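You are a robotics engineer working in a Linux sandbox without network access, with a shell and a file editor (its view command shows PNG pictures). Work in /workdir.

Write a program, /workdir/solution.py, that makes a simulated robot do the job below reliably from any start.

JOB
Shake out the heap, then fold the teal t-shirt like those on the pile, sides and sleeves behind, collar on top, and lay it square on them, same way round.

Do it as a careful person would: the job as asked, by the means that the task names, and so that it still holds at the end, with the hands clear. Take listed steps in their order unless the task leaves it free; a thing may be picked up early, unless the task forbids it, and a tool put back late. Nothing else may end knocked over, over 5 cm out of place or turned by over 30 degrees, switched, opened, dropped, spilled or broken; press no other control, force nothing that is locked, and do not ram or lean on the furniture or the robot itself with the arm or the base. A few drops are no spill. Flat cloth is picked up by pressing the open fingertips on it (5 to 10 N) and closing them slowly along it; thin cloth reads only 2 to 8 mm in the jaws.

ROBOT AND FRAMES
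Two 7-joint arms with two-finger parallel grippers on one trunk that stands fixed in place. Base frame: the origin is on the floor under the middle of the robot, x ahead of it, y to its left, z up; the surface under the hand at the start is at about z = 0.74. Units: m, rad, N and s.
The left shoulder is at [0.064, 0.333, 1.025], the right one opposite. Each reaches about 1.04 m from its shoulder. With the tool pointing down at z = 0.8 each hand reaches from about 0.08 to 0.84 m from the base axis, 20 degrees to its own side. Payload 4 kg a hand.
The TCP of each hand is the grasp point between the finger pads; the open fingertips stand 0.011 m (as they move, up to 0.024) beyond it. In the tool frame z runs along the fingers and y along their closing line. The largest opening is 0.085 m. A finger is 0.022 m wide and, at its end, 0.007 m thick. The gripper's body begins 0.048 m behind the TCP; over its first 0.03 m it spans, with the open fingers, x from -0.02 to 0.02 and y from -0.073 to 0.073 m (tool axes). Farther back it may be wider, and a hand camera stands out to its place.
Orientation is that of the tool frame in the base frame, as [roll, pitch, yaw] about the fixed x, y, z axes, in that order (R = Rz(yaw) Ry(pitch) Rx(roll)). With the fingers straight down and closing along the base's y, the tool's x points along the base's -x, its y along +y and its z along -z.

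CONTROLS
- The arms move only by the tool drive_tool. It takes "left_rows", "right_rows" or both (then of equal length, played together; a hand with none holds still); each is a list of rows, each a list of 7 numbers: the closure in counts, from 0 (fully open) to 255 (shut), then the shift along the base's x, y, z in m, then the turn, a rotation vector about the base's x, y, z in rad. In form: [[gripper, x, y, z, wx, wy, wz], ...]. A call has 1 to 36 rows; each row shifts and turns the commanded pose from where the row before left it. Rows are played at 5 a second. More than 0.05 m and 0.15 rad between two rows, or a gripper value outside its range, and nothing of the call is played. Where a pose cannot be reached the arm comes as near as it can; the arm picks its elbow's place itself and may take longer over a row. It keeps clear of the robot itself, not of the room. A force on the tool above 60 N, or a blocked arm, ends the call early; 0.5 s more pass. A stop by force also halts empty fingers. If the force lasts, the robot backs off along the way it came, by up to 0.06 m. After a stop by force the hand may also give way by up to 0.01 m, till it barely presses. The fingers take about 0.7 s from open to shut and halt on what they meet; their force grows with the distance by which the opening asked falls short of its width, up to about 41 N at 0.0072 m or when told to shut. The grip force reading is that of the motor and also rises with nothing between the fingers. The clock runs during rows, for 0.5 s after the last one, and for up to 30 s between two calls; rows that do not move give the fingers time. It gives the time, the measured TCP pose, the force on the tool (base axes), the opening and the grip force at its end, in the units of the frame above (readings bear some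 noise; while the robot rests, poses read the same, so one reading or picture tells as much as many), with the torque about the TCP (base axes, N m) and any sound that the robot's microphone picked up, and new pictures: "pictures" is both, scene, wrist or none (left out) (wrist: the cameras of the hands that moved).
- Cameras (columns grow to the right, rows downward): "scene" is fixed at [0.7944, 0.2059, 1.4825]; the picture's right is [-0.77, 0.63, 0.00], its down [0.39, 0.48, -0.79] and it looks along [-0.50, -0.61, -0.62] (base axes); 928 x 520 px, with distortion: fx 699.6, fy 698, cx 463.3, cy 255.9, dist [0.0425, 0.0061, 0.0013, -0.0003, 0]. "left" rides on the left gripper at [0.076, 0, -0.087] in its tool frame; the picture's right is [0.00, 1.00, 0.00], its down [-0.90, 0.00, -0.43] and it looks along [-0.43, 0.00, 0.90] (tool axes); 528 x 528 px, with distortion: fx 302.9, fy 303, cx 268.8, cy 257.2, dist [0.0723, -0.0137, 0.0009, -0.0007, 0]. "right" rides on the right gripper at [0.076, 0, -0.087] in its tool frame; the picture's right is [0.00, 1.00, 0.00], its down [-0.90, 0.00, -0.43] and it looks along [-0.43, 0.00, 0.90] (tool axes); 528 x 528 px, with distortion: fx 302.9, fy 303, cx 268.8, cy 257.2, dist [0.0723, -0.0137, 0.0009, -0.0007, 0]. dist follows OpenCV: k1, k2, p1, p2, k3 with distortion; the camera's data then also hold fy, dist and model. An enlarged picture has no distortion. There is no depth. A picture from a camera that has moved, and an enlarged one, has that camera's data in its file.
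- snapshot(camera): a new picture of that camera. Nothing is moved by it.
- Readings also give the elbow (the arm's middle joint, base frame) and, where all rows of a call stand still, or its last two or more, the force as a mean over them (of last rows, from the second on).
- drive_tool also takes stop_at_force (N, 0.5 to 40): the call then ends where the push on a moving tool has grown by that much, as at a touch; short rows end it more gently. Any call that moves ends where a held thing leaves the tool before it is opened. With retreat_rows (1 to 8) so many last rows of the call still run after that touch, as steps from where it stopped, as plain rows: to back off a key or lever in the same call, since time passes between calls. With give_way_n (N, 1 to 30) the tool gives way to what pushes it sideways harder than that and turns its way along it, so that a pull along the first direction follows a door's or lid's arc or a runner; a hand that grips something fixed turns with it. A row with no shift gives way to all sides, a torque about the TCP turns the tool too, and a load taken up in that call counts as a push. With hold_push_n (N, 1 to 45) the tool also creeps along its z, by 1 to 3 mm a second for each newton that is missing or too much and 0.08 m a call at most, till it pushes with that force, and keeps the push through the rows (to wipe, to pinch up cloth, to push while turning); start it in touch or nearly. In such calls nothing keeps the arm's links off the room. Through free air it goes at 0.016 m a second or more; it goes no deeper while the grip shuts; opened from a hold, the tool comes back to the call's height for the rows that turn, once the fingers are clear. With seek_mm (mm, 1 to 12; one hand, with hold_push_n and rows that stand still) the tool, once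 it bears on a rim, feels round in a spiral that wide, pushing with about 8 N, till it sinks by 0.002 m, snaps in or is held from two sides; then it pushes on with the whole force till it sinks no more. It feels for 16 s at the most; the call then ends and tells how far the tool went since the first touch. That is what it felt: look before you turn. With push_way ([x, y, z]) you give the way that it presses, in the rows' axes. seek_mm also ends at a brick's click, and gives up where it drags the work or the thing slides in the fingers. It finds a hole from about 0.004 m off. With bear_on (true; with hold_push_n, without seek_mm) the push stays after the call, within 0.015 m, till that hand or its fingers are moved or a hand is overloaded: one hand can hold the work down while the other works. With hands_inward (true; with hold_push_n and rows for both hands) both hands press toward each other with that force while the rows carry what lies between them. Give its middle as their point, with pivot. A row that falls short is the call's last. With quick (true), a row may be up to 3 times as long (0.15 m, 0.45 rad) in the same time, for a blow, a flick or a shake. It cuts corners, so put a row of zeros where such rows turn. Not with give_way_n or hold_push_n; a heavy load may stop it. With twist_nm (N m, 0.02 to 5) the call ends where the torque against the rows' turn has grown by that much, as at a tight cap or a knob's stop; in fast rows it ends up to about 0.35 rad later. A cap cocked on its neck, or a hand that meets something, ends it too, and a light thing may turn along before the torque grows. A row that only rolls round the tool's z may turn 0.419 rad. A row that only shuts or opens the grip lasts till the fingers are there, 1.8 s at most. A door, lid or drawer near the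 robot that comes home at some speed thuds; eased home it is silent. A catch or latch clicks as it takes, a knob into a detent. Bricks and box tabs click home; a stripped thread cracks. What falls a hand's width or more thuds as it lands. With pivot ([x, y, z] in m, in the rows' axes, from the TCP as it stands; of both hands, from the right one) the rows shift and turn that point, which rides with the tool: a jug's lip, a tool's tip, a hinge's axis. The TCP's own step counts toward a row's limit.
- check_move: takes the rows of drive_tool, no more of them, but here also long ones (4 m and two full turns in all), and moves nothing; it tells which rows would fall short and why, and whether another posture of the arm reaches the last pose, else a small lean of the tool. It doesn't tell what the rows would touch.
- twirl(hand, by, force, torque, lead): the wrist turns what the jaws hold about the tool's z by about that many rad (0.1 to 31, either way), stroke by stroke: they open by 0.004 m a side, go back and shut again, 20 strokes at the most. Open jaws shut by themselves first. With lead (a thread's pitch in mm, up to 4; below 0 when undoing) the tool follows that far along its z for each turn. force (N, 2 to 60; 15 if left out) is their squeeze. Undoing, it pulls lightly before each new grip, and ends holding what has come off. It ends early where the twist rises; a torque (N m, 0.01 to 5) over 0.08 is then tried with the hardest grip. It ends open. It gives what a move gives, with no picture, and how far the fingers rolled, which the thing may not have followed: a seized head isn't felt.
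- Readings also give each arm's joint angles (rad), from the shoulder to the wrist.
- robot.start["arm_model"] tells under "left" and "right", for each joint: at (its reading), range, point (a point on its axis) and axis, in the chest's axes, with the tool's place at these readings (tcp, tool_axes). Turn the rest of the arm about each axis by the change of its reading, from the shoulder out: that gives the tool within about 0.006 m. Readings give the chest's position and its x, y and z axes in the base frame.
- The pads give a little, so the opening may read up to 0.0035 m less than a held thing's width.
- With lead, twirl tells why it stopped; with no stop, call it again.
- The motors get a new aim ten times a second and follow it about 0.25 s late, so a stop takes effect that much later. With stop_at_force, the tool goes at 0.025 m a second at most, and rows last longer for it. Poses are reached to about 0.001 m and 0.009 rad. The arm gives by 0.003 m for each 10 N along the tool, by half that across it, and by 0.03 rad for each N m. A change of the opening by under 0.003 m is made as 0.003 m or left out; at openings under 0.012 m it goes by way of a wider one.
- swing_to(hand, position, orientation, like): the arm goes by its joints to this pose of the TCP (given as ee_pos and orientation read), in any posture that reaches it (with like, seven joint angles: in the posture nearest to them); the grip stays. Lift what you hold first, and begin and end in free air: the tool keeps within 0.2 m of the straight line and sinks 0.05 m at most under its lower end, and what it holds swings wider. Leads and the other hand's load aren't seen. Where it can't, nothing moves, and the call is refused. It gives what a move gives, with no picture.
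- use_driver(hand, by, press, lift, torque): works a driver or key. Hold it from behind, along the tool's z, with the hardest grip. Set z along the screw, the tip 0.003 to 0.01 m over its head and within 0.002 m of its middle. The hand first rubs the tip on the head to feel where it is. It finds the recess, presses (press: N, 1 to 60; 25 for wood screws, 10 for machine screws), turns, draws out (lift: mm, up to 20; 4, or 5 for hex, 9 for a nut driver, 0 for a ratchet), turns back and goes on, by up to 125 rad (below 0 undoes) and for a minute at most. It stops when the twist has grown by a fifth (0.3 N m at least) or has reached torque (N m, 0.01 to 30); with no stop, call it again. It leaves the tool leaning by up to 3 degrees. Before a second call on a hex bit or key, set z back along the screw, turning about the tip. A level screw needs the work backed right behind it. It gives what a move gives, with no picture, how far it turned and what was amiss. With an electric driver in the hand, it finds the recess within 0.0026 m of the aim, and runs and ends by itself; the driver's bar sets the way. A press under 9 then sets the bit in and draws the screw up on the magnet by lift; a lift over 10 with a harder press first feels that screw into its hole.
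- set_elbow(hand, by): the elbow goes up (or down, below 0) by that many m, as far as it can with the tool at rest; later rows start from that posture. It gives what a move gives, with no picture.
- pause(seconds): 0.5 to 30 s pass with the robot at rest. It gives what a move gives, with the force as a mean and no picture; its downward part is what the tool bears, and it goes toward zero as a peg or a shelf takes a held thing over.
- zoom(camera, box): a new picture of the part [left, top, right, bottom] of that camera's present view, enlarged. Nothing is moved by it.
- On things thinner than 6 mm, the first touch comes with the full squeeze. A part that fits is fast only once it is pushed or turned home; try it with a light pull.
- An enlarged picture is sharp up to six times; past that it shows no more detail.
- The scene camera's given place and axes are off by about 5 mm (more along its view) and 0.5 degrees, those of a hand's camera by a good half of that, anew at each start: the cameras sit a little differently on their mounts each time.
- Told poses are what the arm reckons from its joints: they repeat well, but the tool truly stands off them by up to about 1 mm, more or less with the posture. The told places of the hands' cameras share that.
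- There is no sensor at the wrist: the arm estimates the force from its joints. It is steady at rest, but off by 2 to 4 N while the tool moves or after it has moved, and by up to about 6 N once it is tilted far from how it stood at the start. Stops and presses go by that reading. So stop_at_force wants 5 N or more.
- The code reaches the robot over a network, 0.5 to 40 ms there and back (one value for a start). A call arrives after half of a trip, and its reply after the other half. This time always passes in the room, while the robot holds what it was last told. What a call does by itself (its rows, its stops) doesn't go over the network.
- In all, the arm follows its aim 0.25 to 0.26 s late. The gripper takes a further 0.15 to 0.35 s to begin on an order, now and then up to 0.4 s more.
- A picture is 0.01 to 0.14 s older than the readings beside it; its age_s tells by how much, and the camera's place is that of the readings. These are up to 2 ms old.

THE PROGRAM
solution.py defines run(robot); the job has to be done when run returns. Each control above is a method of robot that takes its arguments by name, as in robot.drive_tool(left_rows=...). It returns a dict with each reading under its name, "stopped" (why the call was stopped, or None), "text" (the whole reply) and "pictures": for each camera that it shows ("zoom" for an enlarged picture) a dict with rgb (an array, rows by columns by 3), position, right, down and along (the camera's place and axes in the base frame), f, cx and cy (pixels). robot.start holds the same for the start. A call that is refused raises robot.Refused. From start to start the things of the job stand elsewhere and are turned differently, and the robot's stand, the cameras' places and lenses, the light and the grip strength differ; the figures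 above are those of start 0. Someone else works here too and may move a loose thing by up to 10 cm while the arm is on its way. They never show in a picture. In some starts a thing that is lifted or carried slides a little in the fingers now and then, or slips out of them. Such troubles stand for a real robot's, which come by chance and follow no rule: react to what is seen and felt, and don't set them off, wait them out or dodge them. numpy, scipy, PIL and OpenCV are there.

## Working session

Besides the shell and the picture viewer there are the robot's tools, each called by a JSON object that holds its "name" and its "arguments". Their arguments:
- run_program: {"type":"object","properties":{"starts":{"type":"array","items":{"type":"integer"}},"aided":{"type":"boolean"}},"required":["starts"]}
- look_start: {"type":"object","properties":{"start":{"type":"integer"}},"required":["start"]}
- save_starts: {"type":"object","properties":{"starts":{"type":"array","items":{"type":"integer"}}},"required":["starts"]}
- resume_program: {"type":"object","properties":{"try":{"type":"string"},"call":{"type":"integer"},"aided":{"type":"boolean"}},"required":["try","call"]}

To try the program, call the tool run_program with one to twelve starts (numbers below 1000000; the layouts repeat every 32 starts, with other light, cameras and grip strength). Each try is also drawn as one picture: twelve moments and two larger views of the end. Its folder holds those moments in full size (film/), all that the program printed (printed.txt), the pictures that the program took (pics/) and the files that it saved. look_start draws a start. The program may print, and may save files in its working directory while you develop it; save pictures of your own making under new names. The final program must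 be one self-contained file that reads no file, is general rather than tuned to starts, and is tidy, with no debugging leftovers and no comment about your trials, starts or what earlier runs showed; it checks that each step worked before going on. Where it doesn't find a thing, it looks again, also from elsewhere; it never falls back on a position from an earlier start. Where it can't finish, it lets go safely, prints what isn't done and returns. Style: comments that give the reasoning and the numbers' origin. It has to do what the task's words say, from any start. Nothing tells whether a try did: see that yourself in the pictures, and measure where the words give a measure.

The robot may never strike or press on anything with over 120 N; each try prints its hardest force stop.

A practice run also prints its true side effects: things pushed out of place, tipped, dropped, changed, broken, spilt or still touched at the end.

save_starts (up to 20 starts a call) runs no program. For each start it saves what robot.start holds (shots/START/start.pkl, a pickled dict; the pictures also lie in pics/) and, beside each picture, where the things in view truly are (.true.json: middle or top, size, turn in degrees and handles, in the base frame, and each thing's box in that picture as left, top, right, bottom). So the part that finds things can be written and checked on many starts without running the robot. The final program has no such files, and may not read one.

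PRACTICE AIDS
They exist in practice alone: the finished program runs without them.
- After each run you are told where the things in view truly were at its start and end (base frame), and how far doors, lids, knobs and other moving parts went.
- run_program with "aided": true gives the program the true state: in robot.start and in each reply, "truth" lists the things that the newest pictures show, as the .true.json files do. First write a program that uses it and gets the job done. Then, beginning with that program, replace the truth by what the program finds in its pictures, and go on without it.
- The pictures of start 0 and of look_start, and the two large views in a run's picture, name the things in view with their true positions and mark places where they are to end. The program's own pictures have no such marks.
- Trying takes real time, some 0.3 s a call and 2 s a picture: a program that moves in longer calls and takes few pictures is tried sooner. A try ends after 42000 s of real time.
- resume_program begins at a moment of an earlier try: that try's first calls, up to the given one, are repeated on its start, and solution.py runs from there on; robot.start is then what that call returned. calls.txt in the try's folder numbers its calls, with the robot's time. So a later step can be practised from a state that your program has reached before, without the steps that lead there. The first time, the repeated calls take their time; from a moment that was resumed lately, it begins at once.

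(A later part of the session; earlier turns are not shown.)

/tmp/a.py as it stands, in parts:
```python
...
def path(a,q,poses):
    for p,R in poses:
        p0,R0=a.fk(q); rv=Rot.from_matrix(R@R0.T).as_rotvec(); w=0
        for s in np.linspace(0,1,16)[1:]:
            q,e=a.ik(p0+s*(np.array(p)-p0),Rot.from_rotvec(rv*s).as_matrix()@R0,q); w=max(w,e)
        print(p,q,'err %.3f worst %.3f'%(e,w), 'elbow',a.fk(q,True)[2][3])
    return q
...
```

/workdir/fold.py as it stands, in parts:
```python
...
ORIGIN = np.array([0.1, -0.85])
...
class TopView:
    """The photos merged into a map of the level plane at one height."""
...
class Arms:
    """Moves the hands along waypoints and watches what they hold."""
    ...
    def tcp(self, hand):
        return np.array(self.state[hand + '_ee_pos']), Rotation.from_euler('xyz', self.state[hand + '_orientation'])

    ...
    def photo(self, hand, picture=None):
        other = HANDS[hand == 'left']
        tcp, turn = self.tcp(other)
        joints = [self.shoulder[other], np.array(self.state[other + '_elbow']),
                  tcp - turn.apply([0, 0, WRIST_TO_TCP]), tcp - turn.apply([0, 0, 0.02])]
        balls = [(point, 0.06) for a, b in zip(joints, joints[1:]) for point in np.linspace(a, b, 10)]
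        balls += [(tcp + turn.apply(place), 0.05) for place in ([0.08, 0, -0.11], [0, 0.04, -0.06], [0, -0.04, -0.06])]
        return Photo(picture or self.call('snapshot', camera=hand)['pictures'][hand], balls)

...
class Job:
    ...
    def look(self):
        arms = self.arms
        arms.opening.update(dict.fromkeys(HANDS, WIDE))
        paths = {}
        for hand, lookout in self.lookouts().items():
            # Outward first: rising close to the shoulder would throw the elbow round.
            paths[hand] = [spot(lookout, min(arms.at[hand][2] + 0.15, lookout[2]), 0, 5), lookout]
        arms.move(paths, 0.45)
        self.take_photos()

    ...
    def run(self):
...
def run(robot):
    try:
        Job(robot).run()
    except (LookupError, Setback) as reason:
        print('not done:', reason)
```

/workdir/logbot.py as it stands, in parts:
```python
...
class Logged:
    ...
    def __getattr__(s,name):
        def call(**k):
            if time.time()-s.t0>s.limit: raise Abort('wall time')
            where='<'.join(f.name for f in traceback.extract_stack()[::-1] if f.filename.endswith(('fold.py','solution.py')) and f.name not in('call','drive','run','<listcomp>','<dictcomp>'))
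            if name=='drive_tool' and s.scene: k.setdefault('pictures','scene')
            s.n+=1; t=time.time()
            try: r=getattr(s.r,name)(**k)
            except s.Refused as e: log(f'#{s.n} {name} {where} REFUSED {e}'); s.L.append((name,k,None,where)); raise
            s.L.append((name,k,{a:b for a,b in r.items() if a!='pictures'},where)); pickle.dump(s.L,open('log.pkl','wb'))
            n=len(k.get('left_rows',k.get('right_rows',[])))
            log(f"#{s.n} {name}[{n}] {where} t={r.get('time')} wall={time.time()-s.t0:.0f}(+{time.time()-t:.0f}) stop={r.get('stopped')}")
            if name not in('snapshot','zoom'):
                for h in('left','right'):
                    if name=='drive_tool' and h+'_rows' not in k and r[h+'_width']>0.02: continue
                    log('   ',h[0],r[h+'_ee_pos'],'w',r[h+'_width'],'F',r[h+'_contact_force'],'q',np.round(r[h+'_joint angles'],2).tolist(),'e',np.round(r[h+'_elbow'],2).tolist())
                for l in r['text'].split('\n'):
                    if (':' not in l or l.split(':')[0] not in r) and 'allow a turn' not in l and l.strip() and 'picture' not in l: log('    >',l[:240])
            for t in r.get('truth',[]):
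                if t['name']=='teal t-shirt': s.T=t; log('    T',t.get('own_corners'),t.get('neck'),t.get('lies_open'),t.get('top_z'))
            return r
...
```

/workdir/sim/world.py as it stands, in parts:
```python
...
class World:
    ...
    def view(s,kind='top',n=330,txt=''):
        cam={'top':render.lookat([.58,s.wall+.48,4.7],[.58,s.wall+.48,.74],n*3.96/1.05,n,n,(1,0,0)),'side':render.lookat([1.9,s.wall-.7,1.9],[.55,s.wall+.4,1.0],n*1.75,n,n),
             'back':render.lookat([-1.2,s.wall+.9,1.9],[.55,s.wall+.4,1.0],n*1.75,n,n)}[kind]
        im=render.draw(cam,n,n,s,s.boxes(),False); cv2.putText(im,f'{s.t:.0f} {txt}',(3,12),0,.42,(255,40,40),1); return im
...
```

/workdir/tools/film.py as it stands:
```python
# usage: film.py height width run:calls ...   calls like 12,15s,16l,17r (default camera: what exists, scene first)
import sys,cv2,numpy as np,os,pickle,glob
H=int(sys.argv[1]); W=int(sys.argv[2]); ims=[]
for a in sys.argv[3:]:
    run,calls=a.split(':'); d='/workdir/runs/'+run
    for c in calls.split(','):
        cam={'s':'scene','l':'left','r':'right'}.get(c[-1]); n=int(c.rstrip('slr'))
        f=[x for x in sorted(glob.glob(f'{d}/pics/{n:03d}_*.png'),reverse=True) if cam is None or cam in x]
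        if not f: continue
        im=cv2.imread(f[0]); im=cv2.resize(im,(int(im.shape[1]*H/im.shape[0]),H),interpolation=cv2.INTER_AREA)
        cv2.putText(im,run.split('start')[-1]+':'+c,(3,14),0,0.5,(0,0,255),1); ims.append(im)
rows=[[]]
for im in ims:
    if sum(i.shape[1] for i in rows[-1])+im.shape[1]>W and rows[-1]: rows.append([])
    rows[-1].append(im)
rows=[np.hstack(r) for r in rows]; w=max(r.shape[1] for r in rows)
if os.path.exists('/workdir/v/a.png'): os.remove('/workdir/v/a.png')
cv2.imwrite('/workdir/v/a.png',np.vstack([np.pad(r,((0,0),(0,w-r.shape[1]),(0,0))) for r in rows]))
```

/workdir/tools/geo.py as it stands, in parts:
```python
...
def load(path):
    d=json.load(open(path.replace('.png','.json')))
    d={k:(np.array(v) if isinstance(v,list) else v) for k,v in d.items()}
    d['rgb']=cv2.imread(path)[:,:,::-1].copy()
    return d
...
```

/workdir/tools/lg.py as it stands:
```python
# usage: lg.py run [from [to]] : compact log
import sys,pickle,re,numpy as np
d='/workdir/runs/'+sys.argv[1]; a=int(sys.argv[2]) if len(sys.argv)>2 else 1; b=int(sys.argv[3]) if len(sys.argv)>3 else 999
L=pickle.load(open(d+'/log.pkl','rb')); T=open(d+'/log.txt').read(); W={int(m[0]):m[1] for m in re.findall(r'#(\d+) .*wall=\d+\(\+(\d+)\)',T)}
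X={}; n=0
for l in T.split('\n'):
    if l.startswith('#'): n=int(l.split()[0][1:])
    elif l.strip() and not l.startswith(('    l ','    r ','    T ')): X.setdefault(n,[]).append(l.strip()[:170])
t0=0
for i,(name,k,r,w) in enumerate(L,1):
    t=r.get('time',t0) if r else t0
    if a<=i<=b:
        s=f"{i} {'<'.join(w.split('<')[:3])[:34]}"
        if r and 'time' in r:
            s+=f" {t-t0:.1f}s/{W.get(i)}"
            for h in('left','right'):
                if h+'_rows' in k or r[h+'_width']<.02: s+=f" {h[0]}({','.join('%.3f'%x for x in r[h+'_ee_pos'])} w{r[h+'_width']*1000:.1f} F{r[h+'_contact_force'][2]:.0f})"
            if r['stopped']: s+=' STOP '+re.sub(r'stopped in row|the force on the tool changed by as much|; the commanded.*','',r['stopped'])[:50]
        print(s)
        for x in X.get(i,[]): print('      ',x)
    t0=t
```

View /workdir/v/a.png

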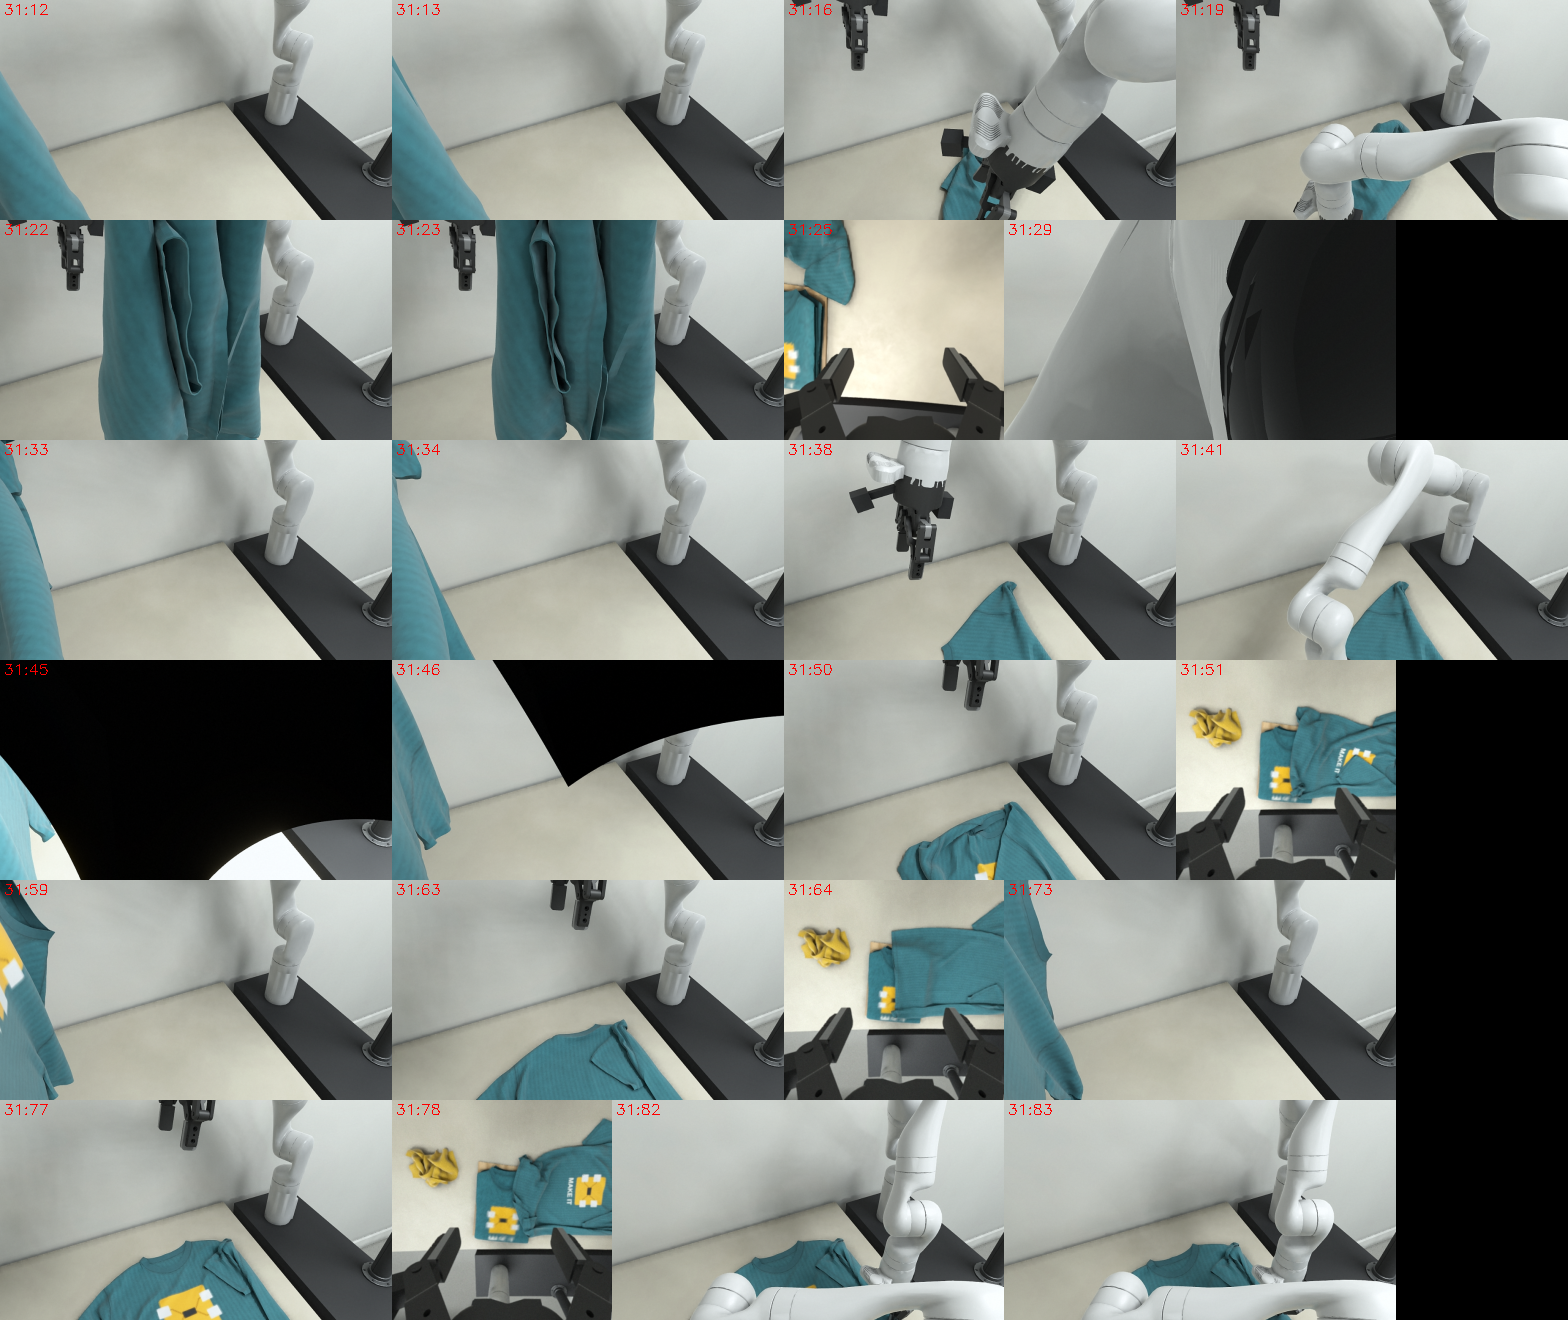

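```bash
cd /workdir
sed -i "s/n=int(c.rstrip('slr'))/n=int(c.rstrip('slr'))+1/" tools/film.py
cat > tools/replay.py <<'EOF'
import sys,pickle,json,glob,cv2,numpy as np,os
sys.path.insert(0,'/workdir')
import fold
def picture(d,n,cam):
    f=f'{d}/pics/{n+1:03d}_{cam}'; j=json.load(open(f+'.json')); j['rgb']=cv2.imread(f+'.png')[...,::-1].copy()
    for k in('position','right','down','along'): j[k]=np.array(j[k])
    if 'f' not in j: j['f']=j['fx']
    return j
class Run:
    def __init__(s,name):
        s.d='/workdir/runs/'+name; s.L=pickle.load(open(s.d+'/log.pkl','rb')); s.n=int(name.split('start')[-1].split('_')[0]); s.name=name
        s.st=pickle.load(open(f'/workdir/shots/{s.n%32}/start.pkl','rb'))
    def arms(s,n):
        class R: start=s.st
        A=fold.Arms(R)
        for x in s.L[:n]:
            if x[2]: A.state.update(x[2])
        return A
    def photo(s,n):
        cam=s.L[n-1][1]['camera']; return s.arms(n).photo(cam,picture(s.d,n,cam))
    def truth(s,n):
        for x in s.L[:n][::-1]:
            for t in (x[2] or {}).get('truth',[]):
                if t['name']=='teal t-shirt': return t
    def looks(s): return [i for i,x in enumerate(s.L[:-1],1) if 'take_photos' in x[3] and x[1].get('camera')=='left']
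def px(p): return (int((fold.ORIGIN[1]+599*fold.CELL-p[1])/fold.CELL),int((fold.ORIGIN[0]+399*fold.CELL-p[0])/fold.CELL))
def image(view):
    im=np.clip(view.rgb,0,255).astype(np.uint8)[...,::-1]*view.known[...,None]; return np.ascontiguousarray(im[::-1,::-1])
def sheet(ims,per):
    ims=ims+[0*ims[0]]*(-len(ims)%per)
    if os.path.exists('/workdir/v/a.png'): os.remove('/workdir/v/a.png')
    cv2.imwrite('/workdir/v/a.png',np.vstack([np.hstack(ims[i:i+per]) for i in range(0,len(ims),per)]))
EOF
cat > tools/tops.py <<'EOF'
# usage: tops.py looks|tips|both scale per run[:from-to]... : top views with true corners (red hem, blue sleeve, white neck) and next pinch points (green)
from replay import *
mode,scale,per=sys.argv[1],float(sys.argv[2]),int(sys.argv[3]); ims=[]
for a in sys.argv[4:]:
    name,_,rg=a.partition(':'); lo,hi=map(int,(rg or '6-999').split('-')); R=Run(name); todo=[]
    if mode!='tips': todo+=[(n,[n,n+1]) for n in R.looks()]
    if mode!='looks': todo+=[(i,[i]) for i,x in enumerate(R.L,1) if x[0]=='snapshot' and 'take_photos' not in x[3] and 'grasp' not in x[3] and not(i<len(R.L) and R.L[i][0]=='snapshot')]
    for n,ns in sorted(todo):
        if not lo<=n<=hi: continue
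        im=image(fold.TopView([R.photo(i) for i in ns],.745)); T=R.truth(ns[-1])
        if T and 'own_corners' in T:
            for p,c in zip(T['own_corners']+[T['neck']],[(0,0,255)]*2+[(255,0,0)]*2+[(255,255,255)]): cv2.circle(im,px(p),4,c,-1 if p[2]<.82 else 1)
        for x in R.L[ns[-1]:ns[-1]+4]:
            if x[3].startswith('press') and x[2]:
                for h in fold.HANDS:
                    if h+'_rows' in x[1]:
                        p=np.array(x[2][h+'_ee_pos']); y=fold.Rotation.from_euler('xyz',x[2][h+'_orientation']).as_matrix(); p=p+.022*y[:,2]; w=x[2][h+'_width']/2
                        cv2.line(im,px(p-w*y[:,1]),px(p+w*y[:,1]),(0,255,0),2)
                break
        im=im[30:380,70:570]; im=cv2.resize(im,None,fx=scale,fy=scale,interpolation=cv2.INTER_AREA)
        w=[x for x in R.L[n-1][3].split('<') if x.startswith(('take_h','take_s','look','fold','surv'))]
        cv2.putText(im,f'{R.n}:{n} {w[0] if w else ""}',(3,14),0,.5,(0,0,255),1); ims.append(im)
sheet(ims,per)
EOF
cd tools; python tops.py looks 0.8 4 011_start{1,5,9:50-62,10,16,27,31}
```

```text
(no output)
```

View /workdir/v/a.png

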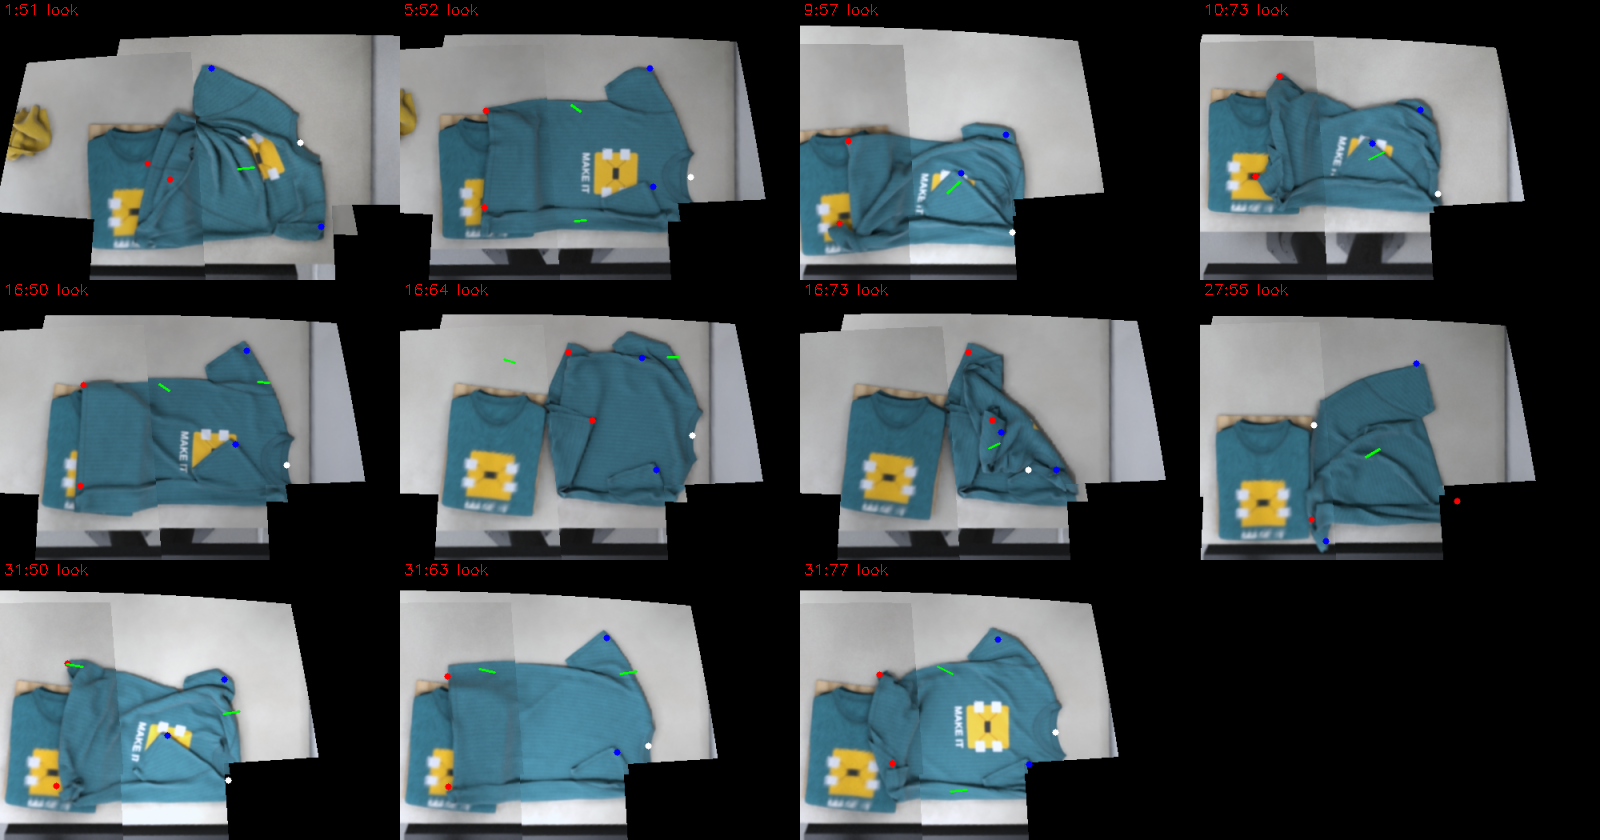

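```bash
cd /workdir; wc -l fold.py; cat solution.py; cat logbot.py; nproc; free -g
```

```text
832 fold.py
import sys; sys.path.insert(0,'/workdir')
import numpy as np, traceback, shutil
import fold, logbot
from logbot import log
fold.print=log
S=(0.033,0.017,0)
V={0:(.05,.05,7,(0,)),1:(.05,.05,9,(0,)),2:(.05,.07,7,S),5:(.035,.05,7,(0,)),9:(.05,.05,6,(0,)),10:(.05,.07,7,(0,)),
   16:(.035,.035,9,(0,)),19:(.05,.05,7,S),23:(.06,.06,7,(0,)),27:(.05,.05,7,(0,)),29:(.05,.05,9,S),31:(.05,.07,9,(0,))}
def run(robot):
    shutil.copy('/workdir/fold.py','fold_used.txt')
    fold.PINCH_WIDTH,fold.FOLD_PINCH_WIDTH,fold.PUSH,fold.CLOSING=v=V[logbot.start_number()%32]; log('variant',v)
    try: fold.run(logbot.Logged(robot,8400))
    except (Exception,logbot.Abort): log(traceback.format_exc()); print('failed')
"""development only: a robot proxy that logs every call and adds scene pictures"""
import numpy as np, time, pickle, os, builtins, traceback, sys
class Abort(BaseException): pass
def log(*a):
    with open('log.txt','a') as f: builtins.print(*a,file=f)
class Logged:
    def __init__(s,robot,wall_limit=9000,scene=True):
        s.r=robot; s.start=robot.start; s.Refused=robot.Refused; s.n=0; s.t0=time.time(); s.L=[]; s.limit=wall_limit; s.scene=scene; s.T=None
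    def __getattr__(s,name):
        def call(**k):
            if time.time()-s.t0>s.limit: raise Abort('wall time')
            where='<'.join(f.name for f in traceback.extract_stack()[::-1] if f.filename.endswith(('fold.py','solution.py')) and f.name not in('call','drive','run','<listcomp>','<dictcomp>'))
            if name=='drive_tool' and s.scene: k.setdefault('pictures','scene')
            s.n+=1; t=time.time()
            try: r=getattr(s.r,name)(**k)
            except s.Refused as e: log(f'#{s.n} {name} {where} REFUSED {e}'); s.L.append((name,k,None,where)); raise
            s.L.append((name,k,{a:b for a,b in r.items() if a!='pictures'},where)); pickle.dump(s.L,open('log.pkl','wb'))
            n=len(k.get('left_rows',k.get('right_rows',[])))
            log(f"#{s.n} {name}[{n}] {where} t={r.get('time')} wall={time.time()-s.t0:.0f}(+{time.time()-t:.0f}) stop={r.get('stopped')}")
            if name not in('snapshot','zoom'):
                for h in('left','right'):
                    if name=='drive_tool' and h+'_rows' not in k and r[h+'_width']>0.02: continue
                    log('   ',h[0],r[h+'_ee_pos'],'w',r[h+'_width'],'F',r[h+'_contact_force'],'q',np.round(r[h+'_joint angles'],2).tolist(),'e',np.round(r[h+'_elbow'],2).tolist())
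                for l in r['text'].split('\n'):
                    if (':' not in l or l.split(':')[0] not in r) and 'allow a turn' not in l and l.strip() and 'picture' not in l: log('    >',l[:240])
            for t in r.get('truth',[]):
                if t['name']=='teal t-shirt': s.T=t; log('    T',t.get('own_corners'),t.get('neck'),t.get('lies_open'),t.get('top_z'))
            return r
        return call
def start_number(): return int(os.getcwd().split('start')[-1].split('_')[0])
2
               total        used        free      shared  buff/cache   available
Mem:               3           0           3           0           0           3
Swap:              0           0           0
```

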